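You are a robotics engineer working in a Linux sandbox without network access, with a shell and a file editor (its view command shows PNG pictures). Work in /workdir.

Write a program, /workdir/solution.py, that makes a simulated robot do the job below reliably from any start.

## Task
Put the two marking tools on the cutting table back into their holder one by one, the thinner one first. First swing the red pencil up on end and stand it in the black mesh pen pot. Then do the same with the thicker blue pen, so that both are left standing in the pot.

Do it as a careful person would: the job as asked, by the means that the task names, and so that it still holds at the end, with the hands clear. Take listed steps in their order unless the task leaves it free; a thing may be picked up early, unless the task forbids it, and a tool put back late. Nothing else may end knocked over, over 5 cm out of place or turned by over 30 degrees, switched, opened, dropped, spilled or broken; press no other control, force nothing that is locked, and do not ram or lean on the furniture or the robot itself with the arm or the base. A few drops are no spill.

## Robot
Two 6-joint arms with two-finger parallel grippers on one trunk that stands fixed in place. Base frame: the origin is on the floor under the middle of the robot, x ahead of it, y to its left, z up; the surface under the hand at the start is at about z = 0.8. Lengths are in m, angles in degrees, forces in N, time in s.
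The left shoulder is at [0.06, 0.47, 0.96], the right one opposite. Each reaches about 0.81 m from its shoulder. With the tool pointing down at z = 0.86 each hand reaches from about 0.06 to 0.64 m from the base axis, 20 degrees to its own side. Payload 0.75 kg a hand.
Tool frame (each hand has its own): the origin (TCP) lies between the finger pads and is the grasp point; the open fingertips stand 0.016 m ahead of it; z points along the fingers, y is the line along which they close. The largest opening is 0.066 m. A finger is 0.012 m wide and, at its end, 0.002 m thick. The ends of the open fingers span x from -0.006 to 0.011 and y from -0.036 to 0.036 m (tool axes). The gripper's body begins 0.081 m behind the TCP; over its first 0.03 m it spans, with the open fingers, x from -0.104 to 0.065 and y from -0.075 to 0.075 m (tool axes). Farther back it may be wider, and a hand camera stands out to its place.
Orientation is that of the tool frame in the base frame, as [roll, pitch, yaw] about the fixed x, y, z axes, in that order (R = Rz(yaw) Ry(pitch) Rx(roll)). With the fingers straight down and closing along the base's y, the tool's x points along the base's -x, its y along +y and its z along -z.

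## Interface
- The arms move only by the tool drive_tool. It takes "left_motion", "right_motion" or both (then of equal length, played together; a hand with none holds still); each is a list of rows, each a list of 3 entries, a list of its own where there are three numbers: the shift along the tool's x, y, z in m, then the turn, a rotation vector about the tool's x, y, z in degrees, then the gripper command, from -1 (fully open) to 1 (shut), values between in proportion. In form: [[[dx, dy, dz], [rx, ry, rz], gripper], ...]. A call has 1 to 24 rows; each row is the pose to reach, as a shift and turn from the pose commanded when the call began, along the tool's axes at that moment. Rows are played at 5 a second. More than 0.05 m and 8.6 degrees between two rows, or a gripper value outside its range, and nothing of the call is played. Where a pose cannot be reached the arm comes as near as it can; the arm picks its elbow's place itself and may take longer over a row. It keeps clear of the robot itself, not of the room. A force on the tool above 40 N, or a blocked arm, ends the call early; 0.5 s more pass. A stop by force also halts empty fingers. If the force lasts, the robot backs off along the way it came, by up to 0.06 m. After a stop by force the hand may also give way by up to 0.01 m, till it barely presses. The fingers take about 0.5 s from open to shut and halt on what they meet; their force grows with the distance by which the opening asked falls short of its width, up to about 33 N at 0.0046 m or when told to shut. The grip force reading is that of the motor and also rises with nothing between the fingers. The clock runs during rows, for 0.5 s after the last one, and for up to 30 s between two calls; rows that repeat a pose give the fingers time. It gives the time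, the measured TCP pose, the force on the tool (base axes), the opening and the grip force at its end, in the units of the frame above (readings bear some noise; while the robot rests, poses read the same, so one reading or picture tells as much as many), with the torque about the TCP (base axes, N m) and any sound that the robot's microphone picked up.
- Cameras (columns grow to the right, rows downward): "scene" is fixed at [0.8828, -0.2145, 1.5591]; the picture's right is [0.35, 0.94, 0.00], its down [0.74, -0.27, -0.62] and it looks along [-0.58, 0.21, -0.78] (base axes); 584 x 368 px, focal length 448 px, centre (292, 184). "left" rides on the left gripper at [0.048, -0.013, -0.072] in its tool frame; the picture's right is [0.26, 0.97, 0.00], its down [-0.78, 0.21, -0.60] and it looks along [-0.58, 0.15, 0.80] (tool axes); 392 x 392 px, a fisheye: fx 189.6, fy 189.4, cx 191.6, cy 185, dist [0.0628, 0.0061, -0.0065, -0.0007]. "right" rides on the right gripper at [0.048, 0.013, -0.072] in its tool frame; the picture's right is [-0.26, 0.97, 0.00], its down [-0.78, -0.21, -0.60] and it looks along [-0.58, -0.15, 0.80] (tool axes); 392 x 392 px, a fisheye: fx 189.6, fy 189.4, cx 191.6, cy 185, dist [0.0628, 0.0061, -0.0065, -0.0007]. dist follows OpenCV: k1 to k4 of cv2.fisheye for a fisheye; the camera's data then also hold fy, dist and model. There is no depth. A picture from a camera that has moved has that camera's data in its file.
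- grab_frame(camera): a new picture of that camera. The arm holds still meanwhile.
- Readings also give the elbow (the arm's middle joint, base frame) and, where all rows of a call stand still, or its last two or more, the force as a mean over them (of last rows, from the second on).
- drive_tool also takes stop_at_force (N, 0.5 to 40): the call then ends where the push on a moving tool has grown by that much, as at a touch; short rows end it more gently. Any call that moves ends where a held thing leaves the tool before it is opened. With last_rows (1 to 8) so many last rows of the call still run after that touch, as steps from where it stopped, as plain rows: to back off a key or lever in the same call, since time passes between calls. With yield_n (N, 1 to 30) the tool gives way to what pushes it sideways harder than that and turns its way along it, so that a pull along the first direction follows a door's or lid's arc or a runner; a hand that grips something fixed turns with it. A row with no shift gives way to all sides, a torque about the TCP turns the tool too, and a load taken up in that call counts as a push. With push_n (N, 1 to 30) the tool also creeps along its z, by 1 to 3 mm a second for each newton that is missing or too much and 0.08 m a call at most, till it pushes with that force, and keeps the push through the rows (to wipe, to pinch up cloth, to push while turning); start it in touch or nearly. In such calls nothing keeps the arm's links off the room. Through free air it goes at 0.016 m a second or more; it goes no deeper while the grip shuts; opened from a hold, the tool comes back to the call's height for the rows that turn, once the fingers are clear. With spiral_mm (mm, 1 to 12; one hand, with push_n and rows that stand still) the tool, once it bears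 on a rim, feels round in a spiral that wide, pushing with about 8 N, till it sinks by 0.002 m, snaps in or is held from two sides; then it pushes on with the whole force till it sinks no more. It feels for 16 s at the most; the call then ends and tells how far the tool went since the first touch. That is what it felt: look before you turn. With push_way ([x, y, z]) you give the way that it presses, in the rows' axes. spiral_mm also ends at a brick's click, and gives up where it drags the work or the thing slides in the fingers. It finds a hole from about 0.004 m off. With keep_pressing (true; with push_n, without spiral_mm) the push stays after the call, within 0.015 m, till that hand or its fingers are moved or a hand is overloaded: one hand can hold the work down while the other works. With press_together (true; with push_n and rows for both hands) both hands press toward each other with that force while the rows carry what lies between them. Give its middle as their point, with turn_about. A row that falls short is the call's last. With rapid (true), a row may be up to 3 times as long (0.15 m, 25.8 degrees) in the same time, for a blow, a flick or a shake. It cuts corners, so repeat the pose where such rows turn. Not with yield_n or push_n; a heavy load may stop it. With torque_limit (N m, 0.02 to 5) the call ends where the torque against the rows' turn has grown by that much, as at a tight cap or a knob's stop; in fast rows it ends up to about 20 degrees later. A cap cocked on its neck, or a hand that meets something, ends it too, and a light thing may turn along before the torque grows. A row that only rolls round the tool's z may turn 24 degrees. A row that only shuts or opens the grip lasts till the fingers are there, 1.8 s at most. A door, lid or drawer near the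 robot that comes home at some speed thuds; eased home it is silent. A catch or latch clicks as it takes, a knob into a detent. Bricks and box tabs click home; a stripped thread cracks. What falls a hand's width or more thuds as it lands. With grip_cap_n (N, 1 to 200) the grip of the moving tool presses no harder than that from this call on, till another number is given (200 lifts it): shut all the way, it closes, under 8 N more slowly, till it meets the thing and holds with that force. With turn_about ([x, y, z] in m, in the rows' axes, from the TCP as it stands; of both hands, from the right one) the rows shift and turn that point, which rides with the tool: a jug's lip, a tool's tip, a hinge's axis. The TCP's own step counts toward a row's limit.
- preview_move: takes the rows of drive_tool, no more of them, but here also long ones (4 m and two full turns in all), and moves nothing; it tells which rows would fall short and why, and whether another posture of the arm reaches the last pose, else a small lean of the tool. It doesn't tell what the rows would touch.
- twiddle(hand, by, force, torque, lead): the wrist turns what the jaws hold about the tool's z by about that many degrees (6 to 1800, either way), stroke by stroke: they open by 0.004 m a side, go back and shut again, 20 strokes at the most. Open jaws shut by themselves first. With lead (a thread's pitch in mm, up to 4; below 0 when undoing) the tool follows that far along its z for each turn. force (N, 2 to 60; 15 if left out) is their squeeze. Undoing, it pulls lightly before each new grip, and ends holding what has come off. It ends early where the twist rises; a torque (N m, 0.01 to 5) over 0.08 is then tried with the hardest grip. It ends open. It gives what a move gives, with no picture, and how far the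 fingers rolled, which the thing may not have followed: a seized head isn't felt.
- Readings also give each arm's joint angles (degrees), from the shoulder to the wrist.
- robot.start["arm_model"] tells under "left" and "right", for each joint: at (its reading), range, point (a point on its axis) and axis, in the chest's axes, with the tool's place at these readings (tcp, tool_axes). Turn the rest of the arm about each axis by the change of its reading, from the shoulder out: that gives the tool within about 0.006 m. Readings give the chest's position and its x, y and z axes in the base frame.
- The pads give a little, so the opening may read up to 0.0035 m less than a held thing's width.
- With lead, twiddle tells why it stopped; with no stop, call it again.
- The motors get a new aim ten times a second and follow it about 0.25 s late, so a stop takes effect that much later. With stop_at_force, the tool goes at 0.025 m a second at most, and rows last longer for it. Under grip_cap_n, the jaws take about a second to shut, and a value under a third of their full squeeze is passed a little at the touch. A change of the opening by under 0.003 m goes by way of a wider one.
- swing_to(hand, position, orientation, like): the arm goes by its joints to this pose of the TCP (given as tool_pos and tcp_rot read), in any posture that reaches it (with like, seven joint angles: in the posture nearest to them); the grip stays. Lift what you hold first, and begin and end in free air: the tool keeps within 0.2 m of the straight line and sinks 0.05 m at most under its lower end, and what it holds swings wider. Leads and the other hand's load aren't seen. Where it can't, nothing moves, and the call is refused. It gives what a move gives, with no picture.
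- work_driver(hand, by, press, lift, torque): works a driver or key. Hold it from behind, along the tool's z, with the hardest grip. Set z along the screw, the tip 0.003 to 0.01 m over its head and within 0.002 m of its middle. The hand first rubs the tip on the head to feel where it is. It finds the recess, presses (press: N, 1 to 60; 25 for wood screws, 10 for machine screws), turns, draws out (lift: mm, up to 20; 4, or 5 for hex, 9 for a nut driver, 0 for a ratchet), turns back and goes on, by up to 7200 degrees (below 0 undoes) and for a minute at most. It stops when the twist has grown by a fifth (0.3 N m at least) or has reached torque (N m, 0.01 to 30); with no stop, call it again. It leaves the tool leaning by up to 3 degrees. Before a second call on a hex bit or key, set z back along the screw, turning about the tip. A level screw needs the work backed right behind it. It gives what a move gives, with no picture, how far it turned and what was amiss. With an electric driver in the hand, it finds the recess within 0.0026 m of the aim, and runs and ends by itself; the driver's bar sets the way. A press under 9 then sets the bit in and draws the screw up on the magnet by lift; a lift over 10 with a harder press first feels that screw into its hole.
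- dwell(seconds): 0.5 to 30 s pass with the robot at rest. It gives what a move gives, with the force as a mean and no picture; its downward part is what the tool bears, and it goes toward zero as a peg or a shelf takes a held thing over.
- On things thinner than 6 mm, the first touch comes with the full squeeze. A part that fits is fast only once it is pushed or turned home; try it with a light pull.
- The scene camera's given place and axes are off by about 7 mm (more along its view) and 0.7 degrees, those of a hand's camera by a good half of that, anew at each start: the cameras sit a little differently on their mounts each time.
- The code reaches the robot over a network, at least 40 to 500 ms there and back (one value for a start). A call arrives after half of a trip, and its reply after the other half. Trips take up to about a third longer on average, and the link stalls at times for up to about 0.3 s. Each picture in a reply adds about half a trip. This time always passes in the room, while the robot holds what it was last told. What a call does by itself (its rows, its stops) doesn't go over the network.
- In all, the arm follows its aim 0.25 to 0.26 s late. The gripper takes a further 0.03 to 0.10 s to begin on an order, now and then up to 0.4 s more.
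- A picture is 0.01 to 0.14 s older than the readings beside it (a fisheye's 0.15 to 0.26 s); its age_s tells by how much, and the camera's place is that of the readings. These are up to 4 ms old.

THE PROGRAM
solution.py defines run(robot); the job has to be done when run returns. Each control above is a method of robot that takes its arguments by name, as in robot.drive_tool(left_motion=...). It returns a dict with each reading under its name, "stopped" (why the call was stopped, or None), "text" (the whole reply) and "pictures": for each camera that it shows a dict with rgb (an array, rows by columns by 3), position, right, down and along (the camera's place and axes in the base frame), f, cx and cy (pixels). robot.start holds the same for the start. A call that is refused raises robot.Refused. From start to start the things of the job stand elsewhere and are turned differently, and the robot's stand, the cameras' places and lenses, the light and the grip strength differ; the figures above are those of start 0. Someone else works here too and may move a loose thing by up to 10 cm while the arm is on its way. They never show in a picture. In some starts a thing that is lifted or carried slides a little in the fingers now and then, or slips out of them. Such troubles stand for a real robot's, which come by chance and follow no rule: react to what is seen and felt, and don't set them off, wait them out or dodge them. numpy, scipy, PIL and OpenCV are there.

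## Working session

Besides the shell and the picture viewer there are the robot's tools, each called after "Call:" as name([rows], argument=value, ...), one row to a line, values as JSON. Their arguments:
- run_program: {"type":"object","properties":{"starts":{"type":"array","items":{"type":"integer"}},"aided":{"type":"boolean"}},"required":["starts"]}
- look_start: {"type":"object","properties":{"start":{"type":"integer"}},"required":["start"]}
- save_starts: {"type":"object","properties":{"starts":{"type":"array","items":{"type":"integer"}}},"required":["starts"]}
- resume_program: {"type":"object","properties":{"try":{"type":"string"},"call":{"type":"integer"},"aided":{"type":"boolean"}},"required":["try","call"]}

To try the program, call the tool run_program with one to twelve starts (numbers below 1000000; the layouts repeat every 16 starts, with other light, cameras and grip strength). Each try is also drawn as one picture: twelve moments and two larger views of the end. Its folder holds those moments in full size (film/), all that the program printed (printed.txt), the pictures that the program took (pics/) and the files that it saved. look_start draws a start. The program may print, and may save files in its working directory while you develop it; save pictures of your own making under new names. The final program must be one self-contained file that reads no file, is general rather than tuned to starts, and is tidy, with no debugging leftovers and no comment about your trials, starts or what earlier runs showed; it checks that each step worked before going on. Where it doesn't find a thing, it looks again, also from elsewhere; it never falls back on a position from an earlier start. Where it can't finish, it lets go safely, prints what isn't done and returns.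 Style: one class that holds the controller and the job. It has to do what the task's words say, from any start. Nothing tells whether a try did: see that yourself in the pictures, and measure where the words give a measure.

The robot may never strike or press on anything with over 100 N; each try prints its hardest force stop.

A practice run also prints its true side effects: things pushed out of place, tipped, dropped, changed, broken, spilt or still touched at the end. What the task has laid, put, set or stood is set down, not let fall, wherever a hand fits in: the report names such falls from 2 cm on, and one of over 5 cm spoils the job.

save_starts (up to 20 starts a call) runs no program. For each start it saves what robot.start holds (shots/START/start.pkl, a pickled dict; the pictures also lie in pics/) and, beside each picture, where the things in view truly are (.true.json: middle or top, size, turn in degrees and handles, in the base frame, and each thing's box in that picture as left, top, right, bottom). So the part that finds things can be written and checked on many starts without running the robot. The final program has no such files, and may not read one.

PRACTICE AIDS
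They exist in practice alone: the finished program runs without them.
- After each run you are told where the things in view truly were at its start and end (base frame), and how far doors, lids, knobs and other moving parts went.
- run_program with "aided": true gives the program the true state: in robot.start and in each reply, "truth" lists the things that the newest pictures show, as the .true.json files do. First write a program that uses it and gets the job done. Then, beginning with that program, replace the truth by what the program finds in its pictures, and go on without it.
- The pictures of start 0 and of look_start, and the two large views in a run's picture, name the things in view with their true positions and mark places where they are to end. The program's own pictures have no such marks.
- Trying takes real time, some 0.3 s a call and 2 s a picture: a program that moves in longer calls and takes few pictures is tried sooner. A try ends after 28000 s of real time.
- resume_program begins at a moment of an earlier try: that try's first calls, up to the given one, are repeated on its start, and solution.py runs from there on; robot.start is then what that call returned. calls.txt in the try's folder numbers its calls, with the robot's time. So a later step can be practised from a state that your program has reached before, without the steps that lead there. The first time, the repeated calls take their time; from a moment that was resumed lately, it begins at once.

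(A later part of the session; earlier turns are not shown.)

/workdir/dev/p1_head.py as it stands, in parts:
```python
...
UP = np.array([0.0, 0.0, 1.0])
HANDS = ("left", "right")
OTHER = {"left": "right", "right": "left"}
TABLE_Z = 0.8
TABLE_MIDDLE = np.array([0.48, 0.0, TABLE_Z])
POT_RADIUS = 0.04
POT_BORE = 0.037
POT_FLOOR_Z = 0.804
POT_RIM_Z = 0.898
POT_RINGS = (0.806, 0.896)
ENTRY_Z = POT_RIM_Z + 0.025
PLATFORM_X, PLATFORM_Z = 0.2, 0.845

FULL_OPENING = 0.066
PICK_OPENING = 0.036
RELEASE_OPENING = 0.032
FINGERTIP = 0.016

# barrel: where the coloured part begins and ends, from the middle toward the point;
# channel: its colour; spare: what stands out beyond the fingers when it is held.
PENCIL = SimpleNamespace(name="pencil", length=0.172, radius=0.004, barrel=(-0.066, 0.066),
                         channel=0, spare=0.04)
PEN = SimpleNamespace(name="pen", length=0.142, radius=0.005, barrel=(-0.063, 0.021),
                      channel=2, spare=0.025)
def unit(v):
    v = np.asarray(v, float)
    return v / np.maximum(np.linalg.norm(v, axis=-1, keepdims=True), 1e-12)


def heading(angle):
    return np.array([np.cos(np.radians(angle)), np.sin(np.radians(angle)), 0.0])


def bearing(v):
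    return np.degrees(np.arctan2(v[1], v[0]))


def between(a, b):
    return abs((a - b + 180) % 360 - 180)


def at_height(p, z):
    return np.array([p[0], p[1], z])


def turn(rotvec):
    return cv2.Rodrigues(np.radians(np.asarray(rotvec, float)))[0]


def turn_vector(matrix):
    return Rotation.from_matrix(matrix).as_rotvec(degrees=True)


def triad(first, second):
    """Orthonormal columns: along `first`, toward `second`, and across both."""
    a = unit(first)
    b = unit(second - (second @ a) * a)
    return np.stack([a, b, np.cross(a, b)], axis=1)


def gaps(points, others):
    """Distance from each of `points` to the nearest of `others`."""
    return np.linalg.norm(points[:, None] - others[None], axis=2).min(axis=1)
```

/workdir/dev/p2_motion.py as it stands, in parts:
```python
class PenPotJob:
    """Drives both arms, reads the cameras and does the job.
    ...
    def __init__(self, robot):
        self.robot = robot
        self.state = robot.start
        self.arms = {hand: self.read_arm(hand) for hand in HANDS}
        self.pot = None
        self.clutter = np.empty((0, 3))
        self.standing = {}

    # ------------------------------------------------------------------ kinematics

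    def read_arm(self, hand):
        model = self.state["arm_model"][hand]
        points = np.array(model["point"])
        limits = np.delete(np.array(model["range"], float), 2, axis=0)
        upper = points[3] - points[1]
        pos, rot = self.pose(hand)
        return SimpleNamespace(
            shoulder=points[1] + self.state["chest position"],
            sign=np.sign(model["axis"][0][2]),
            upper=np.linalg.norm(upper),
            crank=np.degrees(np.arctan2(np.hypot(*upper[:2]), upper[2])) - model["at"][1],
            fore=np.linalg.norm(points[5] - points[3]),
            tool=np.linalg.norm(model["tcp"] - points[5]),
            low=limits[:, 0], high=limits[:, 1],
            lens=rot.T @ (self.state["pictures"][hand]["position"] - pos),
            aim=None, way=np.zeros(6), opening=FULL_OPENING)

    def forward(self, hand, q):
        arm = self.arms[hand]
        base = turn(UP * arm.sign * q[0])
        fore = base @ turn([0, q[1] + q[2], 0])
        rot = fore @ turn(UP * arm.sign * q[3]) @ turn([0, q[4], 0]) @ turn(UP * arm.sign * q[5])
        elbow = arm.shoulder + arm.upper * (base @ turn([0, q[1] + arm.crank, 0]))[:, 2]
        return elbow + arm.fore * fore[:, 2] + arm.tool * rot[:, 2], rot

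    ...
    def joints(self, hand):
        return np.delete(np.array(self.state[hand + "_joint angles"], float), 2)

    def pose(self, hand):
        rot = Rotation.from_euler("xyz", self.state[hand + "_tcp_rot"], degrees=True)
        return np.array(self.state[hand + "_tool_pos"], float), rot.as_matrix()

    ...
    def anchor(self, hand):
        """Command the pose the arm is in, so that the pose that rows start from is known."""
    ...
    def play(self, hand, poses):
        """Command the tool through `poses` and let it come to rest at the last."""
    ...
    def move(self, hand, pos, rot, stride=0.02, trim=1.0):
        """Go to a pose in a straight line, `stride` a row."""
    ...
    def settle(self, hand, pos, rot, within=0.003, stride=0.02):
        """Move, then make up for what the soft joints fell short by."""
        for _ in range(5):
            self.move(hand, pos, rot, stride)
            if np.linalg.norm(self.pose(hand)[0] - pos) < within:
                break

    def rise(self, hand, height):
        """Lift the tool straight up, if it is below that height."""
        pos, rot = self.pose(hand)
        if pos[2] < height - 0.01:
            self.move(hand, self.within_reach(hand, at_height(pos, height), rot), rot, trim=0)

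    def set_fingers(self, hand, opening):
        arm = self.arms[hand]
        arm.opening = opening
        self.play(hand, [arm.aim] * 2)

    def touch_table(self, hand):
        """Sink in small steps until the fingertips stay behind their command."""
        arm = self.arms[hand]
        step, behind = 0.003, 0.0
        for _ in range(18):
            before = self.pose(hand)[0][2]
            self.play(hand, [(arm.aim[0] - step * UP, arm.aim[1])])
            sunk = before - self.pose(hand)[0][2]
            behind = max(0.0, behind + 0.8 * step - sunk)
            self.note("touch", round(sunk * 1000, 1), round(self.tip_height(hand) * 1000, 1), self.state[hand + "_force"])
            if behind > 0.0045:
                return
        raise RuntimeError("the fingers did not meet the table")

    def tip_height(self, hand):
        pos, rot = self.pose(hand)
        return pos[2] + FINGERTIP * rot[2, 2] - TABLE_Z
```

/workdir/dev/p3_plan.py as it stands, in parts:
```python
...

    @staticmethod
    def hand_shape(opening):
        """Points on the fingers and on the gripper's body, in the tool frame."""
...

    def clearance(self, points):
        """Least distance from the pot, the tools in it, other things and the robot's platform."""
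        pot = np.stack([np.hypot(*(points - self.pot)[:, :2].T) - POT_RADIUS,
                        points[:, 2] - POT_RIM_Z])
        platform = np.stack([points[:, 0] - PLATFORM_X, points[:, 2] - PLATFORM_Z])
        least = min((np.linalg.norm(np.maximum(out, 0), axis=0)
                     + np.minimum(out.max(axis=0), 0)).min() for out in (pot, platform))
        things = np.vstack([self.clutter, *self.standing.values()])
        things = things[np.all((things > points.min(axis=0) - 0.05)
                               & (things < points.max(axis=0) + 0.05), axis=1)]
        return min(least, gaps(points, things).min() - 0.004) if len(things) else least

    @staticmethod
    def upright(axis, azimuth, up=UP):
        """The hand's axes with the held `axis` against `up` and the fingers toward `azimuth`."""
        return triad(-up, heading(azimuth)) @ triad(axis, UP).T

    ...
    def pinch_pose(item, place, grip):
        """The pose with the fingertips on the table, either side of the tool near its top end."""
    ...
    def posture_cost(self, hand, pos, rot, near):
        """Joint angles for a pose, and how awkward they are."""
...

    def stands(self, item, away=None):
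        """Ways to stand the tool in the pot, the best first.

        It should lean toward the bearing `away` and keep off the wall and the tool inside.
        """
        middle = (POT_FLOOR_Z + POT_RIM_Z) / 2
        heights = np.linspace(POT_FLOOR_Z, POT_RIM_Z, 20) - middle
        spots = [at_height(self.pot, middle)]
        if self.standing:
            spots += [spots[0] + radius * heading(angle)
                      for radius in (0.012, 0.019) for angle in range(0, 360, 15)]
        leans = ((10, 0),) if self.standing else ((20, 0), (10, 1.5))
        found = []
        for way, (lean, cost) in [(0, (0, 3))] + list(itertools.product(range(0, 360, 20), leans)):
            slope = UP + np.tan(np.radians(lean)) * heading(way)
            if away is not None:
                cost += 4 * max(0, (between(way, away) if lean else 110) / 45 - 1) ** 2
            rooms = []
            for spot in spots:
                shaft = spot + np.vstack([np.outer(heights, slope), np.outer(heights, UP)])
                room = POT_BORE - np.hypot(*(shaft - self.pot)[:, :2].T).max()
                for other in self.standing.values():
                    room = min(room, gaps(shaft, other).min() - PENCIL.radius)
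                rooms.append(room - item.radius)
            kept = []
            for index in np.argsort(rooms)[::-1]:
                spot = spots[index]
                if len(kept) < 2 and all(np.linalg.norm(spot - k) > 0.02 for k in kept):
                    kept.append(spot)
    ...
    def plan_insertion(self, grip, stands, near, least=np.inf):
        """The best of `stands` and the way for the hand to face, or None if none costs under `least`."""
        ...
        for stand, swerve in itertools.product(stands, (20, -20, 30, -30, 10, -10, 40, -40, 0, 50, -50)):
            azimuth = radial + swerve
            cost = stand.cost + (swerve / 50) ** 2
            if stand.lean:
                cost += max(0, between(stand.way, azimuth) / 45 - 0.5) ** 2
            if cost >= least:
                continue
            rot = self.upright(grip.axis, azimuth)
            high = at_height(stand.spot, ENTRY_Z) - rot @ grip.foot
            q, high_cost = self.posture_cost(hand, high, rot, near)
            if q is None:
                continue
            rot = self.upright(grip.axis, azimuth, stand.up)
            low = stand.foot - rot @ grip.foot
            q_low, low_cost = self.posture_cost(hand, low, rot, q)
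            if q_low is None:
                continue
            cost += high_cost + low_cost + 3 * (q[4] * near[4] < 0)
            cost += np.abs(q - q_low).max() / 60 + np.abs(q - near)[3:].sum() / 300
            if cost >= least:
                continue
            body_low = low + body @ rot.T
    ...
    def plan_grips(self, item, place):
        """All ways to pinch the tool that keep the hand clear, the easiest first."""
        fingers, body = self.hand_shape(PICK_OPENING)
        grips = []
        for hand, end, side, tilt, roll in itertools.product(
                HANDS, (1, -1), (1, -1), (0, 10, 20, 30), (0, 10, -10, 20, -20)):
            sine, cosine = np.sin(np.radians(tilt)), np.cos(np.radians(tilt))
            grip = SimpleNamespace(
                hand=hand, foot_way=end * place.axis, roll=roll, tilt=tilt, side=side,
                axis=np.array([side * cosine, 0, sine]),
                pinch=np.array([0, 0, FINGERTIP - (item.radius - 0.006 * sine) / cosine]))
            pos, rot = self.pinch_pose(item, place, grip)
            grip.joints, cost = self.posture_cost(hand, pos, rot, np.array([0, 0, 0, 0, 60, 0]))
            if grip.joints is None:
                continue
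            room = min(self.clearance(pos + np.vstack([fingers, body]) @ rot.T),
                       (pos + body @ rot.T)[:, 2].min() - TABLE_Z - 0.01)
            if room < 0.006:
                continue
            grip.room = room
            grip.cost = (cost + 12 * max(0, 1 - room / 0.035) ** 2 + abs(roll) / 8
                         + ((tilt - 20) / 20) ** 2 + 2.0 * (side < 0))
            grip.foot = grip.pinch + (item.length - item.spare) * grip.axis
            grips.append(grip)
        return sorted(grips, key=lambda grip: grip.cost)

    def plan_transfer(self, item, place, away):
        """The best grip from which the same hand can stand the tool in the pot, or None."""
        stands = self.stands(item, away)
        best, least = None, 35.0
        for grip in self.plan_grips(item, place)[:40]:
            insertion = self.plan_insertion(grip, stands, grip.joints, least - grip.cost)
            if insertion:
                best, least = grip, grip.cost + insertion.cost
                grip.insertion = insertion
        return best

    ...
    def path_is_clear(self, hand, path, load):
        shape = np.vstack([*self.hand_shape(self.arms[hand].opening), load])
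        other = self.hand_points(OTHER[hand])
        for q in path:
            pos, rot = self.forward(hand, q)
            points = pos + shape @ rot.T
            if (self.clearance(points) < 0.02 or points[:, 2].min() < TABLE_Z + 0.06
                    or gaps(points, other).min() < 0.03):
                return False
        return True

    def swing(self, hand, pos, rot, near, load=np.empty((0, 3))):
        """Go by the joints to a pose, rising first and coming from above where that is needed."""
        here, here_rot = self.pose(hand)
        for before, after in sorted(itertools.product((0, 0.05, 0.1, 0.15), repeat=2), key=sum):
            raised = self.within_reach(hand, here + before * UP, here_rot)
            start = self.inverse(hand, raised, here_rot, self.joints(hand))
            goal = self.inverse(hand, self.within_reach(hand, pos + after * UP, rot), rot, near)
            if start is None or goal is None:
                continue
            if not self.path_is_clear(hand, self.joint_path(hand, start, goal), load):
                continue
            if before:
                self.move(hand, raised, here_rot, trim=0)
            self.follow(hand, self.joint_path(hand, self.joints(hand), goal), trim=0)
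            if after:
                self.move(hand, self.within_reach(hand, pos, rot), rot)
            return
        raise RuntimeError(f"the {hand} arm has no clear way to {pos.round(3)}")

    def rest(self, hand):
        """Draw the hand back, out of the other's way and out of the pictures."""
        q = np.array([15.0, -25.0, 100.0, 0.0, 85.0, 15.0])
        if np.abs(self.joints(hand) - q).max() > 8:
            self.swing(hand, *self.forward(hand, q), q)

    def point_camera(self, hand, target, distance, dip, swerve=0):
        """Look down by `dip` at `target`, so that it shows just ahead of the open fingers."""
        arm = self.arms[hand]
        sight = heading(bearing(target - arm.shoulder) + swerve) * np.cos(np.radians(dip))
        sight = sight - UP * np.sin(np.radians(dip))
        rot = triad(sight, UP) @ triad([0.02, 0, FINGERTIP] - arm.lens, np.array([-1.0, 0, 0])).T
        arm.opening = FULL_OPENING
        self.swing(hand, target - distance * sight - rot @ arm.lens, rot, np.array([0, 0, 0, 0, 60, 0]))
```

```bash
cd /workdir
python - <<'E'
def sub(f,*pairs):
    s=open(f).read()
    for a,b in pairs:
        assert s.count(a)==1,(f,a,s.count(a))
        s=s.replace(a,b)
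    open(f,'w').write(s)

sub('dev/p1_head.py',
("ENTRY_Z = POT_RIM_Z + 0.025\n","ENTRY_Z = POT_RIM_Z + 0.022\n"),
("PICK_OPENING = 0.036\n","PICK_OPENING = 0.036\nNARROW_OPENING = 0.018\n"),
("FINGERTIP = 0.016\n","FINGERTIP = 0.016\nHOVERS = (0.13, 0.05, 0.022)\nATTEMPTS = 10\n"),
('''def turn(rotvec):''','''def apart(a, b):
    """Level distance between two points."""
    return np.hypot(a[0] - b[0], a[1] - b[1])


def turn(rotvec):'''))

s=open('dev/p2_motion.py').read()
a=s.index("    def touch_table"); b=s.index("    def tip_height")
s=s[:a]+'''    def touch_table(self, hand):
        """Sink in small steps until the fingertips stay behind, then take the pressure off."""
        arm = self.arms[hand]
        step, behind = 0.0025, 0.0
        for _ in range(24):
            before = self.tip_height(hand)
            self.play(hand, [(arm.aim[0] - step * UP, arm.aim[1])])
            behind = max(0.0, behind + 0.8 * step - (before - self.tip_height(hand)))
            if self.tip_height(hand) > 0.014:
                behind = 0.0
            if behind > 0.003:
                self.play(hand, [(arm.aim[0] + (behind + 0.001) * UP, arm.aim[1])])
                return
            if self.state[hand + "_force"][2] > 25:
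                break
        raise RuntimeError("the fingertips did not come to rest on the table")

'''+s[b:]+'''
    def holds(self, hand):
        return self.arms[hand].opening == 0 and self.state[hand + "_opening"] > 0.003
'''
s=s.replace("        self.standing = {}\n","        self.standing = {}\n        self.away = None\n        self.grip = None\n")
open('dev/p2_motion.py','w').write(s)

s=open('dev/p3_plan.py').read()
a=s.index("    def clearance"); b=s.index("    @staticmethod\n    def upright")
s=s[:a]+'''    def clearance(self, points):
        """Least distance from the robot's platform, the pot, the tools in it and other things."""
        solids = [np.stack([points[:, 0] - PLATFORM_X, points[:, 2] - PLATFORM_Z])]
        if self.pot is not None:
            solids.append(np.stack([apart(points.T, self.pot) - POT_RADIUS, points[:, 2] - POT_RIM_Z]))
        least = min((np.linalg.norm(np.maximum(out, 0), axis=0)
                     + np.minimum(out.max(axis=0), 0)).min() for out in solids)
        things = np.vstack([self.clutter] + [self.pot + tool for tool in self.standing.values()])
        things = things[np.all((things > points.min(axis=0) - 0.05)
                               & (things < points.max(axis=0) + 0.05), axis=1)]
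        return min(least, gaps(points, things).min() - 0.004) if len(things) else least

'''+s[b:]
open('dev/p3_plan.py','w').write(s)
sub('dev/p3_plan.py',
('''    def stands(self, item, away=None):
        """Ways to stand the tool in the pot, the best first.

        It should lean toward the bearing `away` and keep off the wall and the tool inside.
''','''    def stands(self, item):
        """Ways to stand the tool in the pot, taken from the pot's place, the best first.

        It should lean away from the hand that comes next and keep off the wall and the tool inside.
'''),
("spots = [at_height(self.pot, middle)]","spots = [(middle - TABLE_Z) * UP]"),
("""            if away is not None:
                cost += 4 * max(0, (between(way, away) if lean else 110) / 45 - 1) ** 2""",
"""            if self.away is not None:
                cost += 4 * max(0, (between(way, self.away) if lean else 110) / 45 - 1) ** 2"""),
("np.hypot(*(shaft - self.pot)[:, :2].T).max()","np.hypot(*shaft[:, :2].T).max()"),
("high = at_height(stand.spot, ENTRY_Z)","high = at_height(self.pot + stand.spot, ENTRY_Z)"),
("low = stand.foot - rot","low = self.pot + stand.foot - rot"),
("""            room = min(self.clearance(pos + np.vstack([fingers, body]) @ rot.T),
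                       (pos + body @ rot.T)[:, 2].min() - TABLE_Z - 0.01)
            if room < 0.006:
                continue
            grip.room = room
""","""            points = pos + np.vstack([fingers, body]) @ rot.T
            room = min(self.clearance(np.vstack([points, points + 0.04 * UP, points + 0.08 * UP])),
                       (pos + body @ rot.T)[:, 2].min() - TABLE_Z - 0.01)
            if room < 0.006:
                continue
"""),
("foot_way=end * place.axis, roll=roll, tilt=tilt, side=side,","foot_way=end * place.axis, roll=roll, drift=np.zeros(3),"),
("def plan_transfer(self, item, place, away):","def plan_transfer(self, item, place):"),
("stands = self.stands(item, away)","stands = self.stands(item)"),
("                grip.insertion = insertion\n",""),
("gaps(points, other).min() < 0.03","gaps(points, other).min() < 0.05"),
)
s=open('dev/p3_plan.py').read()
a=s.index("    def point_camera")
s=s[:a]+'''    def point_camera(self, hand, target, distance, dip, azimuths):
        """Look down by `dip` at `target`, toward the first of `azimuths` that the arm can take."""
        arm = self.arms[hand]
        arm.opening = FULL_OPENING
        ahead = triad([0.02, 0, FINGERTIP] - arm.lens, np.array([-1.0, 0, 0]))
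        for azimuth in azimuths:
            sight = np.cos(np.radians(dip)) * heading(azimuth) - np.sin(np.radians(dip)) * UP
            rot = triad(sight, UP) @ ahead.T
            if self.swing(hand, target - distance * sight - rot @ arm.lens, rot, ELBOW_UP, tentative=True):
                return
        raise RuntimeError(f"the {hand} camera cannot be turned to {target.round(2)}")
'''
s=s.replace("self.posture_cost(hand, pos, rot, np.array([0, 0, 0, 0, 60, 0]))","self.posture_cost(hand, pos, rot, ELBOW_UP)").replace("ELBOW_UP","WRIST_DOWN")
s=s.replace("load=np.empty((0, 3))):","load=np.empty((0, 3)), tentative=False):").replace("""rot), rot)
            return
        raise RuntimeError(f"the {hand} arm has no clear way to {pos.round(3)}")""","""rot), rot)
            return True
        if tentative:
            return False
        raise RuntimeError(f"the {hand} arm has no clear way to {pos.round(2)}")""")
s=s.replace("""        q = np.array([15.0, -25.0, 100.0, 0.0, 85.0, 15.0])
        if np.abs(self.joints(hand) - q).max() > 8:
            self.swing(hand, *self.forward(hand, q), q)""","""        if np.abs(self.joints(hand) - REST).max() > 8:
            self.swing(hand, *self.forward(hand, REST), REST)""")
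open('dev/p3_plan.py','w').write(s)
sub('dev/p1_head.py',("ATTEMPTS = 10\n","ATTEMPTS = 10\n\n# Joint angles, from the shoulder to the wrist.\nREST = np.array([15.0, -25.0, 100.0, 0.0, 85.0, 15.0])\nWRIST_DOWN = np.array([0.0, 0.0, 0.0, 0.0, 60.0, 0.0])\n"))
E
cat > dev/p4_vision.py <<'E'

    # ---------------------------------------------------------------------- vision

    def look(self, camera):
        return self.view_of(self.robot.grab_frame(camera=camera)["pictures"][camera])

    @staticmethod
    def view_of(picture):
        """A picture's camera, and its colours as logarithms with the table's cast taken out."""
        rgb = cv2.GaussianBlur(picture["rgb"].astype(np.float32), (0, 0), 0.6)
        logs = np.log(rgb + 12)
        shade = logs.mean(axis=2)
        bright = (shade > np.percentile(shade, 70)) & (rgb.max(axis=2) < 250)
        cast = np.median((logs - shade[..., None])[bright], axis=0) if bright.any() else 0
        return SimpleNamespace(
            position=np.array(picture["position"], float), dist=picture.get("dist"),
            axes=np.array([picture["right"], picture["down"], picture["along"]], float),
            focus=np.array([picture["f"], picture.get("fy", picture["f"])]),
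            centre=np.array([picture["cx"], picture["cy"]]), logs=logs - cast, shade=shade)

    @staticmethod
    def project(view, points):
        local = (points - view.position) @ view.axes.T
        if view.dist is None:
            return view.centre + view.focus * local[..., :2] / np.maximum(local[..., 2:], 1e-3)
        angle = np.arctan2(np.linalg.norm(local[..., :2], axis=-1, keepdims=True), local[..., 2:])
        bent = angle * np.polyval([*view.dist[::-1], 1], np.minimum(angle, 1.4) ** 2)
        return view.centre + view.focus * bent * unit(local[..., :2])

    def sample(self, view, image, points):
        """What `image` shows at a two-dimensional array of points; zero outside it."""
        pixels = self.project(view, points).astype(np.float32)
        return cv2.remap(image, pixels, None, cv2.INTER_LINEAR)

    @staticmethod
    def grid(centre, along, across, length, width, step):
        rows, columns = (np.arange(-round(size / step), round(size / step) + 1) * step
                         for size in (length, width))
        return centre + rows[:, None, None] * along + columns[None, :, None] * across

    @staticmethod
    def tint(view, item):
        """By how much the tool's own colour outshines the other two."""
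        others = np.delete(view.logs, item.channel, axis=2).max(axis=2)
        return np.maximum(view.logs[..., item.channel] - others, 0)

    @staticmethod
    def ridge(image, flank):
        """By how much each value tops both that lie `flank` columns beside it."""
        wide = np.pad(image, ((0, 0), (flank, flank)), mode="edge")
        return image - np.maximum(wide[:, :-2 * flank], wide[:, 2 * flank:])

    def find_barrel(self, view, item, centre, along, across, reach, swerve, least):
        """The two ends of the coloured barrel, as seen on a plane through `centre`, or None.

        It is sought within `reach` of the centre and `swerve` of the direction `along`;
        the share `least` of its length has to show.
        """
        step, clear = 0.002, 0.2
        length = item.barrel[1] - item.barrel[0]
        tint = self.tint(view, item)
        size = reach + length / 2
        flat = self.sample(view, tint, self.grid(centre, along, across, size, size, step))
        middle, rim = len(flat) // 2, round(length / 2 / step)
        found = []
        for angle in np.arange(-swerve, swerve + 1, 3.0):
            spin = cv2.getRotationMatrix2D((middle, middle), angle, 1)
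            ridge = np.clip(self.ridge(cv2.warpAffine(flat, spin, flat.shape), 5) / clear, -1, 1)
            score = cv2.blur(ridge, (1, 2 * rim + 1))[rim:-rim, rim:-rim]
            _, share, _, (column, row) = cv2.minMaxLoc(score)
            found.append((share, angle, (row + rim - middle) * step, (column + rim - middle) * step))
        share, angle, ahead, aside = max(found)
        if share < least:
            return None
        cosine, sine = np.cos(np.radians(angle)), np.sin(np.radians(angle))
        along, across = cosine * along - sine * across, cosine * across + sine * along
        centre = centre + ahead * along + aside * across
        return self.trace_barrel(view, tint, centre, along, across, length)

    def trace_barrel(self, view, tint, centre, along, across, length):
        """Follow a barrel that is roughly known to its middle line and its ends."""
        offsets = np.arange(-7, 8) / 1000
        for _ in range(3):
            points = self.grid(centre, along, across, length, 0.018, 0.001)
            ridge = self.ridge(self.sample(view, tint, points), 10)[:, 11:-11]
            places = (points[:, 0] - centre) @ along
            profile = ridge[:, 4:-4].max(axis=1)
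            level = np.percentile(profile[np.abs(places) < length / 2], 60)
            total = np.cumsum(np.minimum(profile, level) - 0.35 * level)
            last = np.argmax(total - np.minimum.accumulate(total))
            first = np.argmin(total[:last + 1])
            if last - first < 20:
                return None
            weights = np.maximum(ridge[first:last] - 0.4 * level, 1e-6)
            mass = weights.sum(axis=1)
            line = np.polyfit(places[first:last], weights @ offsets / mass, 1, w=np.sqrt(mass))
            ends = [centre + s * along + np.polyval(line, s) * across for s in places[[first, last]]]
            centre, along = (ends[0] + ends[1]) / 2, unit(ends[1] - ends[0])
            across = unit(across - (across @ along) * along)
        return np.array(ends)

    def find_lying(self, view, item, before=None, pinch=None):
        """Where the tool lies: its middle and the way its point faces, or None.

        A close look starts from the place seen `before` and goes by the end nearest the `pinch`.
        """
        centre, reach, least = (before.centre, 0.14, 0.55) if before else (TABLE_MIDDLE, 0.42, 0.75)
        ends = self.find_barrel(view, item, at_height(centre, TABLE_Z + item.radius),
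                                heading(0), heading(90), reach, 90, least)
        if ends is None:
            return None
        axis = unit(ends[1] - ends[0])
        # The pen's black grip adjoins the barrel on the side of its point.
        strips = (self.grid(end + 0.017 * way, way, np.cross(UP, way), 0.012, 0.01, 0.002)
                  for end, way in zip(ends, (-axis, axis)))
        back, front = (self.ridge(-self.sample(view, view.shade, strip), 5)[:, 5].mean()
                       for strip in strips)
        if front - back + (0.3 * before.axis @ axis if before else 0) < 0:
            ends, axis = ends[::-1], -axis
        middles = ends - np.outer(item.barrel, axis)
        centre = middles[np.argmin(apart(ends.T, pinch))] if before else middles.mean(axis=0)
        return SimpleNamespace(centre=centre, axis=axis)

    def find_brush(self, view):
        """Points on the wooden things that lie on the table."""
        points = self.grid(TABLE_MIDDLE + 0.03 * UP, heading(0), heading(90), 0.22, 0.52, 0.004)
        red, green, blue = np.moveaxis(self.sample(view, view.logs, points), 2, 0)
        wood = ndimage.binary_opening(np.minimum(red - green, green - blue) > 0.15, np.ones((5, 5)))
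        top = points[::2, ::2][wood[::2, ::2]]
        return np.vstack([top, top - 0.02 * UP])

    def ring_scores(self, view, centre, reach, hollow):
        """Level places round `centre`, and how well a dark ring of the pot's size fits at each."""
        step, margin, clear = 0.002, 26, 0.4
        points = self.grid(centre, heading(0), heading(90), *[reach + margin * step] * 2, step)
        flat = self.sample(view, view.shade, points)
        size = len(flat) - 2 * margin
        contrasts = []
        for angle in range(0, 360, 9):
            corners = [np.round(margin + radius / step * heading(angle)).astype(int)
                       for radius in (POT_RADIUS - 0.01, POT_RADIUS - 0.001, POT_RADIUS + 0.008)]
            inside, ring, outside = (flat[i:i + size, j:j + size] for i, j, _ in corners)
            around = np.minimum(outside, inside + 0.1) if hollow else outside
            contrasts.append(np.clip((around - ring) / clear, -1, 1) * (ring > 0))
        score = cv2.GaussianBlur(np.mean(contrasts, axis=0), (0, 0), 1)
        return points[margin:-margin, margin:-margin], score

    def find_pot(self, view, anywhere=False):
        """Where the middles of the pot's base and rim seem to be, or None."""
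        centre, reach = (TABLE_MIDDLE, 0.35) if anywhere else (self.pot, 0.14)
        bases, base_score = self.ring_scores(view, at_height(centre, POT_RINGS[0]), reach, False)
        rims, rim_score = self.ring_scores(view, at_height(centre, POT_RINGS[1]), reach, True)
        score = base_score + ndimage.maximum_filter(rim_score, 13)
        base = np.unravel_index(score.argmax(), score.shape)
        over_base = np.abs(bases - bases[base]).max(axis=2) < 0.013
        rim = np.unravel_index(np.where(over_base, rim_score, -1).argmax(), score.shape)
        if base_score[base] < 0.72:
            return None
        if rim_score[rim] > 0.15:
            return np.array([bases[base], rims[rim]])
        if self.pot is not None and apart(bases[base], self.pot) < 0.04:
            return np.array([bases[base], rims[base]])
        return None

    def align(self, view, rings):
        """The view with its camera nudged so that the `rings` it sees fall on the pot."""
        pixels = self.project(view, rings)
        model = np.array([at_height(self.pot, z) for z in POT_RINGS])

        def nudged(x):
            return SimpleNamespace(**{**vars(view), "position": view.position + x[:3],
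                                      "axes": view.axes @ turn(x[3:])})

        def misfit(x):
            return np.r_[(self.project(nudged(x), model) - pixels).ravel(), x[:3] / 0.015, x[3:] / 3]

        return nudged(least_squares(misfit, np.zeros(6), x_scale="jac").x)

    def views_of_pot(self, views):
        """Those of the views that show the pot, aligned on it; a pot that was moved is followed."""
        seen = [(view, rings) for view in views if (rings := self.find_pot(view)) is not None]
        if seen:
            middle = np.mean([rings[0] for _, rings in seen], axis=0)
            if apart(middle, self.pot) > 0.028:
                self.pot = at_height(middle, TABLE_Z)
        return [self.align(view, rings) for view, rings in seen]

    def find_held(self, view, item, grip):
        """The eye and its sight lines to the upper and lower end of the held barrel, or None."""
        down = self.pose(grip.hand)[1] @ grip.axis
        middle = self.foot(grip) - (grip.bare + np.ptp(item.barrel) / 2) * down
        across = unit(np.cross(down, middle - view.position))
        ends = self.find_barrel(view, item, middle, down, across, 0.08, 51, 0.5)
        return None if ends is None else (view.position, unit(ends - view.position))

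    def fit_held(self, grip, sightings):
        """Work out how the tool sits in the fingers and how far the hand is from its readings.

        Tells whether the sightings agree; only then is `grip` brought up to date.
        """
        pos, rot = self.pose(grip.hand)
        pivots = np.array([[0, 1, 0], np.cross(grip.axis, [0, 1, 0])])
        leeway = np.array([0.016, 0.016, 0.004, 12, 2.5, 0.006])

        def held(x):
            axis = turn(x[3:5] @ pivots) @ grip.axis
            foot = grip.pinch + (np.linalg.norm(grip.foot - grip.pinch) + x[5]) * axis
            return grip.drift + x[:3], axis, foot

        def misfit(x):
            drift, axis, foot = held(x * leeway)
            end = pos + drift + rot @ (foot - grip.bare * axis)
            errors = [x]
            for eye, rays in sightings:
                across = unit(np.cross(rays, rot @ axis))
                errors += [across @ (end - eye) / 0.002,
                           [np.cross(rays[1], across[1]) @ (end - eye) / 0.005]]
            return np.concatenate(errors)

        fit = least_squares(misfit, np.zeros(6))
        if fit.cost < 18:
            grip.drift, grip.axis, grip.foot = held(fit.x * leeway)
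        return fit.cost < 18

    def foot(self, grip):
        """Where the held tool's lower end is."""
        pos, rot = self.pose(grip.hand)
        return pos + grip.drift + rot @ grip.foot

    def find_standing(self, views, item):
        """Points along the tool, from the pot's place, if two views show it standing there."""
        if len(views) < 2:
            return None
        spots = self.grid(0 * UP, heading(0), heading(90), 0.035, 0.035, 0.005).reshape(-1, 3)
        spots = spots[np.linalg.norm(spots, axis=1) < POT_BORE - 0.002]
        feet = np.repeat(spots, len(spots), axis=0) + (POT_FLOOR_Z - TABLE_Z) * UP
        ups = unit(np.tile(spots, (len(spots), 1)) + (POT_RIM_Z - TABLE_Z) * UP - feet)
        heights = np.linspace(0.02, item.length - 0.015, 14)[:, None]
        points = self.pot + feet[:, None] + heights * ups[:, None]
        scores = []
        for view in views:
            tint = self.tint(view, item)
            flank = 0.01 * unit(np.cross(ups[:, None], points - view.position))
            on, left, right = (self.sample(view, tint, points + k * flank) for k in (0, 1, -1))
            scores.append(np.clip((on - np.maximum(left, right)) / 0.4, -0.25, 1).mean(axis=1))
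        best = np.argmax(np.sum(scores, axis=0) - ups[:, 2])
        if sorted(score[best] for score in scores)[-2] < 0.3:
            return None
        return feet[best] + np.outer(np.linspace(0, item.length, 40), ups[best])
E
cat > dev/p5_job.py <<'E'

    # ------------------------------------------------------------------------- job

    def vantages(self, targets, distance):
        """Views from ever more places: the scene camera's, then each hand's at its `targets`."""
        yield self.look("scene")
        for hand, target in targets:
            for each in (OTHER[hand], hand):
                self.rest(each)
            radial = bearing(target - self.arms[hand].shoulder)
            self.point_camera(hand, target, distance, 68, radial + np.array([0, 25, -25]))
            yield self.look(hand)
        for hand in HANDS:
            self.rest(hand)
        yield self.look("scene")

    def survey(self, item):
        """Find the pot and what lies about, and tell where the tool lies."""
        pot = place = pen = None
        clutter = []
        targets = [(hand, TABLE_MIDDLE + [0, -self.arms[hand].sign * y, 0])
                   for y in (0.13, 0.3) for hand in HANDS[::1 if item is PENCIL else -1]]
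        for view in self.vantages(targets, 0.36):
            if pot is None and (pot := self.find_pot(view, anywhere=True)) is not None:
                self.pot = at_height(pot[0], TABLE_Z)
            place = place or self.find_lying(view, item)
            if item is PENCIL:
                pen = pen or self.find_lying(view, PEN)
            clutter.append(self.find_brush(view))
            if place and pot is not None:
                break
        else:
            raise RuntimeError(f"the {'pot' if place else item.name} is not to be seen")
        self.away = None
        if pen:
            clutter.append(pen.centre + np.outer(np.linspace(-0.5, 0.5, 15) * PEN.length, pen.axis))
            nearer = min(self.arms.values(), key=lambda arm: apart(arm.shoulder, pen.centre))
            self.away = bearing(self.pot - nearer.shoulder)
        self.clutter = np.vstack(clutter)
        return place

    def close_in(self, item, place, grip):
        """Bring the open fingers down round the tool, looking at every stage.

        Gives the place where the tool was seen last and whether the fingers got there.
        """
        hand = grip.hand
        for height in (*HOVERS, 0):
            pos, rot = self.pinch_pose(item, place, grip)
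            if height == HOVERS[0]:
                self.arms[hand].opening = FULL_OPENING
                self.swing(hand, pos + height * UP, rot, grip.joints)
            elif height:
                self.arms[hand].opening = PICK_OPENING
                self.settle(hand, pos + height * UP, rot)
            else:
                self.touch_table(hand)
                pos, rot = self.pose(hand)
            view = self.look(hand)
            seen = self.find_lying(view, item, place, pos)
            if height == HOVERS[0]:
                if not seen:
                    raise RuntimeError(f"the {item.name} is not where it seemed to be")
                if (rings := self.find_pot(view)) is not None:
                    self.pot = at_height(rings[0], TABLE_Z)
            if not seen:
                return place, False
            place = seen
            wanted, wanted_rot = self.pinch_pose(item, place, grip)
            askew = np.linalg.norm(turn_vector(rot.T @ wanted_rot))
            if apart(wanted, pos) > (0.015 if height else 0.011) or askew > 14:
                return place, False
        return place, True

    def pick_up(self, item, place):
        """Pinch the tool near one end and lift it, following it if it is moved meanwhile."""
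        for _ in range(6):
            grip = self.plan_transfer(item, place)
            if grip is None:
                raise RuntimeError(f"no hand can take the {item.name} to the pot")
            hand = grip.hand
            self.rest(OTHER[hand])
            place, there = self.close_in(item, place, grip)
            if there:
                break
            self.rise(hand, TABLE_Z + HOVERS[0])
        else:
            raise RuntimeError(f"the {item.name} does not keep still")
        point_down = grip.foot_way @ place.axis > 0
        grip.bare = item.length / 2 - (item.barrel[1] if point_down else -item.barrel[0])
        grip.home, self.grip = self.pose(hand), grip
        self.set_fingers(hand, NARROW_OPENING)
        self.touch_table(hand)
        self.set_fingers(hand, 0)
        if self.holds(hand):
            self.rise(hand, TABLE_Z + 0.1)
        if not self.holds(hand):
            raise RuntimeError(f"the fingers missed the {item.name}")
        return grip

    def carry(self, item, grip, pos, rot, near):
        self.swing(grip.hand, pos, rot, near, np.linspace(grip.foot, grip.foot - item.length * grip.axis, 9))

    def present(self, item, grip):
        """Swing the tool upright over the pot, turn the other hand's camera on it and give the plan."""
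        hand, watcher = grip.hand, OTHER[grip.hand]
        self.rest(watcher)
        plan = self.plan_insertion(grip, self.stands(item), self.joints(hand))
        if plan is None:
            raise RuntimeError(f"the {hand} hand cannot stand the {item.name} in the pot")
        plan.pot, plan.axis = self.pot, grip.axis
        rot = self.upright(grip.axis, plan.azimuth)
        above = at_height(self.pot + plan.stand.spot, POT_RIM_Z + 0.05)
        self.carry(item, grip, above - grip.drift - rot @ grip.foot, rot, plan.joints)
        arm = self.arms[watcher]
        azimuths = bearing(self.pot - arm.shoulder) + arm.sign * np.array([25, 10, 40, -5, 55, -20])
        self.point_camera(watcher, at_height(self.pot, POT_RIM_Z + 0.025), 0.3, 48,
                          sorted(azimuths, key=lambda a: between(a, plan.azimuth) < 80))
        return plan

    def measure(self, item, grip):
        """See where the held tool is relative to the pot, with the other hand and the scene camera."""
        for _ in range(2):
            views = self.views_of_pot([self.look(OTHER[grip.hand]), self.look("scene")])
            sightings = [seen for view in views if (seen := self.find_held(view, item, grip))]
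            if sightings and (self.fit_held(grip, sightings) or self.fit_held(grip, sightings[:1])):
                return views
        raise RuntimeError(f"the {item.name} is not seen over the pot as it should be")

    def enter(self, item, grip):
        """Steer the tool's lower end into the pot's mouth, and give the plan for setting it down."""
        hand = grip.hand
        plan = self.present(item, grip)
        for _ in range(12):
            views = self.measure(item, grip)
            foot, spot = self.foot(grip), self.pot + plan.stand.spot
            changed = apart(self.pot, plan.pot) > 0.04 or grip.axis @ plan.axis < np.cos(np.radians(10))
            below = foot[2] < POT_RIM_Z
            if below and not changed and apart(foot, self.pot) < POT_BORE:
                return plan
            if below or changed:
                self.rise(hand, self.pose(hand)[0][2] + ENTRY_Z + 0.01 - foot[2])
            if changed:
                for name, tool in (("pencil", PENCIL),) * len(self.standing):
                    if (points := self.find_standing(views, tool)) is not None:
                        self.standing[name] = points
                plan = self.present(item, grip)
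                continue
            lined_up = not below and apart(foot, spot) < 0.008 and foot[2] < ENTRY_Z + 0.012
            goal = at_height(spot, POT_RIM_Z - 0.015 if lined_up else ENTRY_Z)
            rot = self.upright(grip.axis, plan.azimuth)
            self.settle(hand, goal - grip.drift - rot @ grip.foot, rot, stride=0.01)
        raise RuntimeError(f"the {item.name} could not be lined up with the pot")

    def set_down(self, item, grip, plan):
        """Lower the tool to the pot's floor, let go and draw the hand back."""
        hand = grip.hand
        rot = self.upright(grip.axis, plan.azimuth, plan.stand.up)
        pos = self.pot + plan.stand.foot - rot @ grip.foot
        lowest = (pos + self.hand_shape(0.01)[0] @ rot.T)[:, 2].min()
        short = max(0.0, POT_RIM_Z + 0.004 - lowest)
        if short > 0.02:
            raise RuntimeError(f"the {item.name} is held too low to reach the pot's floor")
        pos = pos - grip.drift + short * UP
        self.settle(hand, pos + 0.014 * UP, rot, stride=0.01)
        self.move(hand, pos, rot, stride=0.004)
        if not self.holds(hand):
            raise RuntimeError(f"the {item.name} has left the fingers")
        self.set_fingers(hand, RELEASE_OPENING)
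        pos, rot = self.pose(hand)
        self.move(hand, pos - 0.07 * rot[:, 2] + 0.02 * UP, rot)
        self.rise(hand, POT_RIM_Z + 0.14)

    def is_in_pot(self, item, hands=HANDS, views=()):
        """Look from more and more places until two views show the tool standing in the pot."""
        views = list(views)
        for view in self.vantages([(hand, at_height(self.pot, POT_RIM_Z)) for hand in hands], 0.27):
            views.append(view)
            points = self.find_standing(self.views_of_pot(views), item)
            if points is not None:
                self.standing[item.name] = points
                return True
        return False

    def let_go(self, item):
        """After a mishap: lay a tool that is still held back where it lay, and lift the hands clear."""
        grip, self.grip = self.grip, None
        if grip:
            hand, (pos, rot) = grip.hand, grip.home
            self.attempt(self.rest, OTHER[hand])
            if self.holds(hand) and self.tip_height(hand) > 0.02:
                self.attempt(self.carry, item, grip, pos + HOVERS[0] * UP, rot, grip.joints)
                self.attempt(self.settle, hand, pos + HOVERS[2] * UP, rot)
                self.attempt(self.touch_table, hand)
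            self.attempt(self.set_fingers, hand, RELEASE_OPENING)
        for hand in HANDS:
            self.attempt(self.rise, hand, POT_RIM_Z + 0.08)

    def attempt(self, step, *arguments):
        """Do a step; if it does not work, say so and give None."""
        try:
            return step(*arguments)
        except (RuntimeError, self.robot.Refused) as trouble:
            print(trouble)
            return None

    def transfer(self, item):
        grip = self.pick_up(item, self.survey(item))
        self.views_of_pot([self.look("scene")])
        self.set_down(item, grip, self.enter(item, grip))
        self.grip = None
        watcher = OTHER[grip.hand]
        view = self.look(watcher)
        self.rest(watcher)
        self.rest(grip.hand)
        return self.is_in_pot(item, (grip.hand, watcher), [view])

    def put_away(self, item):
        for _ in range(ATTEMPTS):
            if self.attempt(self.transfer, item):
                return True
            self.let_go(item)
            if self.pot is not None and self.attempt(self.is_in_pot, item):
                return True
        return False

    def run(self):
        for hand in HANDS:
            self.anchor(hand)
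        left_over = list(itertools.dropwhile(self.put_away, (PENCIL, PEN)))
        for hand in HANDS:
            self.attempt(self.rest, hand)
        for item in left_over:
            print(f"Not done: the {item.name} does not stand in the pot.")
        if not left_over:
            print("The pencil and the pen stand in the pot.")


def run(robot):
    PenPotJob(robot).run()
E
cat > dev/trace.py <<'E'


# ---- dev trace (not part of the final program)
import pickle as _pk, functools as _ft
_L=[]; _P=[]; _T={}
def _fmt(v):
    if isinstance(v,np.ndarray): return str((v*1000).round().astype(int).tolist()) if v.size<=6 else f'<{v.shape}>'
    if isinstance(v,SimpleNamespace):
        d=vars(v)
        if 'logs' in d: return 'view'
        if 'channel' in d: return d['name']
        if 'centre' in d: return f"place{_fmt(d['centre'])} {bearing(d['axis']):.0f}"
        if 'foot_way' in d: return f"grip {d['hand']} way {bearing(d['foot_way']):.0f} roll {d['roll']} axis {np.degrees(np.arctan2(d['axis'][2],d['axis'][0])):.0f}/{np.degrees(np.arcsin(d['axis'][1])):.0f} len {np.linalg.norm(d['foot']-d['pinch'])*1000:.0f} drift {_fmt(d['drift'])} cost {d['cost']:.1f}"
        if 'azimuth' in d: return f"plan az {d['azimuth']:.0f} way {d['stand'].way} lean {d['stand'].lean} spot {_fmt(d['stand'].spot)} cost {d['cost']:.1f} q {d['joints'].round().astype(int).tolist()}"
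    if isinstance(v,(list,tuple)): return '('+', '.join(_fmt(x) for x in v)+')' if len(v)<5 else f'<{len(v)}>'
    return str(v)
def _note(J,*a): _L.append(f"{J.state['time']:.1f} "+' '.join(x if isinstance(x,str) else _fmt(x) for x in a))
def _wrap(name,after):
    f=getattr(PenPotJob,name)
    @_ft.wraps(f)
    def g(J,*a,**k):
        try: r=f(J,*a,**k)
        except RuntimeError as e:
            if not hasattr(e,'seen'): e.seen=1; _note(J,'FAIL in',name,str(e)[:150])
            raise
        after(J,r,*a); return r
    setattr(PenPotJob,name,g)
def _look(J,camera):
    r=J.robot.grab_frame(camera=camera)
    for t in r.get('truth',[]): _T[t['name']]=t
    _P.append(dict(cam=camera,pic=r['pictures'][camera],truth=r.get('truth'),state={k:v for k,v in J.state.items() if k not in('pictures','text','arm_model','truth')},grip=dict(vars(J.grip)) if J.grip else None,pot=J.pot))
    _note(J,f'look#{len(_P)-1}',camera); return J.view_of(r['pictures'][camera])
PenPotJob.look=_look
def _tr(n): return f"true {_fmt(np.array(_T[n]['centre']))} {_T[n]['yaw']} z{_T[n]['foot_top_z']}" if n in _T else ''
def _meas(J,r,item,grip):
    c=J.foot(grip)-J.pose(grip.hand)[1]@grip.axis*item.length/2; e=''
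    if 'pen pot' in _T: e='err '+_fmt((c-J.pot)-(np.array(_T[item.name]['centre'])-at_height(_T['pen pot']['centre'],.8)))
    _note(J,' measured',str(len(r)),grip,'foot-pot',J.foot(grip)-J.pot,e)
_wrap('find_lying',lambda J,r,v,it,*a:_note(J,' lying',it,r,_tr(it.name)))
_wrap('find_pot',lambda J,r,*a:_note(J,' pot',r))
_wrap('plan_transfer',lambda J,r,*a:_note(J,'PLAN',r,r.joints/1000 if r else ''))
_wrap('present',lambda J,r,*a:_note(J,'PRESENT',r))
_wrap('fit_held',lambda J,r,g,s:_note(J,' fit',str(len(s)),str(r)))
_wrap('measure',_meas)
_wrap('find_standing',lambda J,r,v,it:_note(J,' standing',it,str(len(v)),None if r is None else f'{_fmt(r.mean(0)+J.pot)} way {bearing(r[-1]-r[0]):.0f}',_tr(it.name)))
_wrap('touch_table',lambda J,r,h:_note(J,' touched',f'{J.tip_height(h)*1000:.1f}',str(J.state[h+'_force'])))
def _fing(J,r,h,o):
    _note(J,' fingers',str(o),str(J.state[h+'_opening']),f'tip {J.tip_height(h)*1000:.1f}',str(J.state[h+'_force']))
_wrap('set_fingers',_fing)
_sf=PenPotJob.set_fingers
def _sf2(J,h,o):
    if o==RELEASE_OPENING and J.state.get('truth') is not None and J.grip: J.look(OTHER[h]); _note(J,' before release','foot-pot',J.foot(J.grip)-J.pot,_tr('pencil'),_tr('pen'),_tr('pen pot'))
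    _sf(J,h,o)
PenPotJob.set_fingers=_sf2
for _n in ('swing','move','play','survey','close_in','pick_up','enter','set_down','point_camera','rest'): _wrap(_n,lambda *a:None)
_wrap('let_go',lambda J,r,*a:_note(J,'LET GO'))
def run(robot):
    try: PenPotJob(robot).run()
    finally:
        open('notes.txt','w').write('\n'.join(_L)+'\n'); _pk.dump(_P,open('log.pkl','wb'))
E
cat > dev/build.sh <<'E'
#!/bin/bash
cd /workdir && cat dev/p1_head.py dev/p2_motion.py dev/p3_plan.py dev/p4_vision.py dev/p5_job.py > solution.py
[ "$1" = trace ] && cat dev/trace.py >> solution.py
python -m py_compile solution.py && wc -l solution.py
E
chmod +x dev/build.sh; dev/build.sh trace; python --version; cat dev/tplan.py | head -40
```

```text
1067 solution.py
Python 3.13.15
import pickle,json,time
src=''.join(open(f'/workdir/dev/{f}.py').read() for f in ('p1_head','p2_motion','p3_plan')); exec(src)
np.set_printoptions(precision=0,suppress=True,linewidth=170)
def truth(i):
    T={}
    for c in ['scene','left','right']:
        for t in json.load(open(f'/workdir/shots/{i}/pics/000_{c}.true.json'))['things']: T[t['name']]=t
    return T
for i in range(16):
    s=pickle.load(open(f'/workdir/shots/{i}/start.pkl','rb')); J=PenPotJob(SimpleNamespace(start=s)); T=truth(i)
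    J.pot=at_height(T['pen pot']['centre'],TABLE_Z)
    b=T['clothes brush']; d=heading(b['yaw']); J.clutter=np.array([at_height(b['centre'],z)+d*a+np.cross(d,UP)*w for a in np.linspace(-.075,.075,11) for w in (-.02,.02) for z in (.81,.83)])
    for it in (PENCIL,PEN):
        t=time.time(); g=J.plan_transfer(it,SimpleNamespace(centre=np.array(T[it.name]['centre']),axis=heading(T[it.name]["yaw"])),bearing(J.pot-J.arms["right"].shoulder) if it is PENCIL else None)
        I=g.insertion; st=I.stand
        print(i,it.name,g.hand,g.side,g.tilt,g.roll,f'room {g.room*1000:.0f} cost {g.cost:.1f} {I.cost:.1f} az {I.azimuth:.0f} way {st.way} lean {st.lean}',(st.spot-J.pot)[:2]*1000,f'{time.time()-t:.1f}s')
        u=heading(st.way); J.standing[it.name]=at_height(J.pot,0.806)-0.031*u+np.outer(np.linspace(0,.172,40),u*.545+UP*.839)
```

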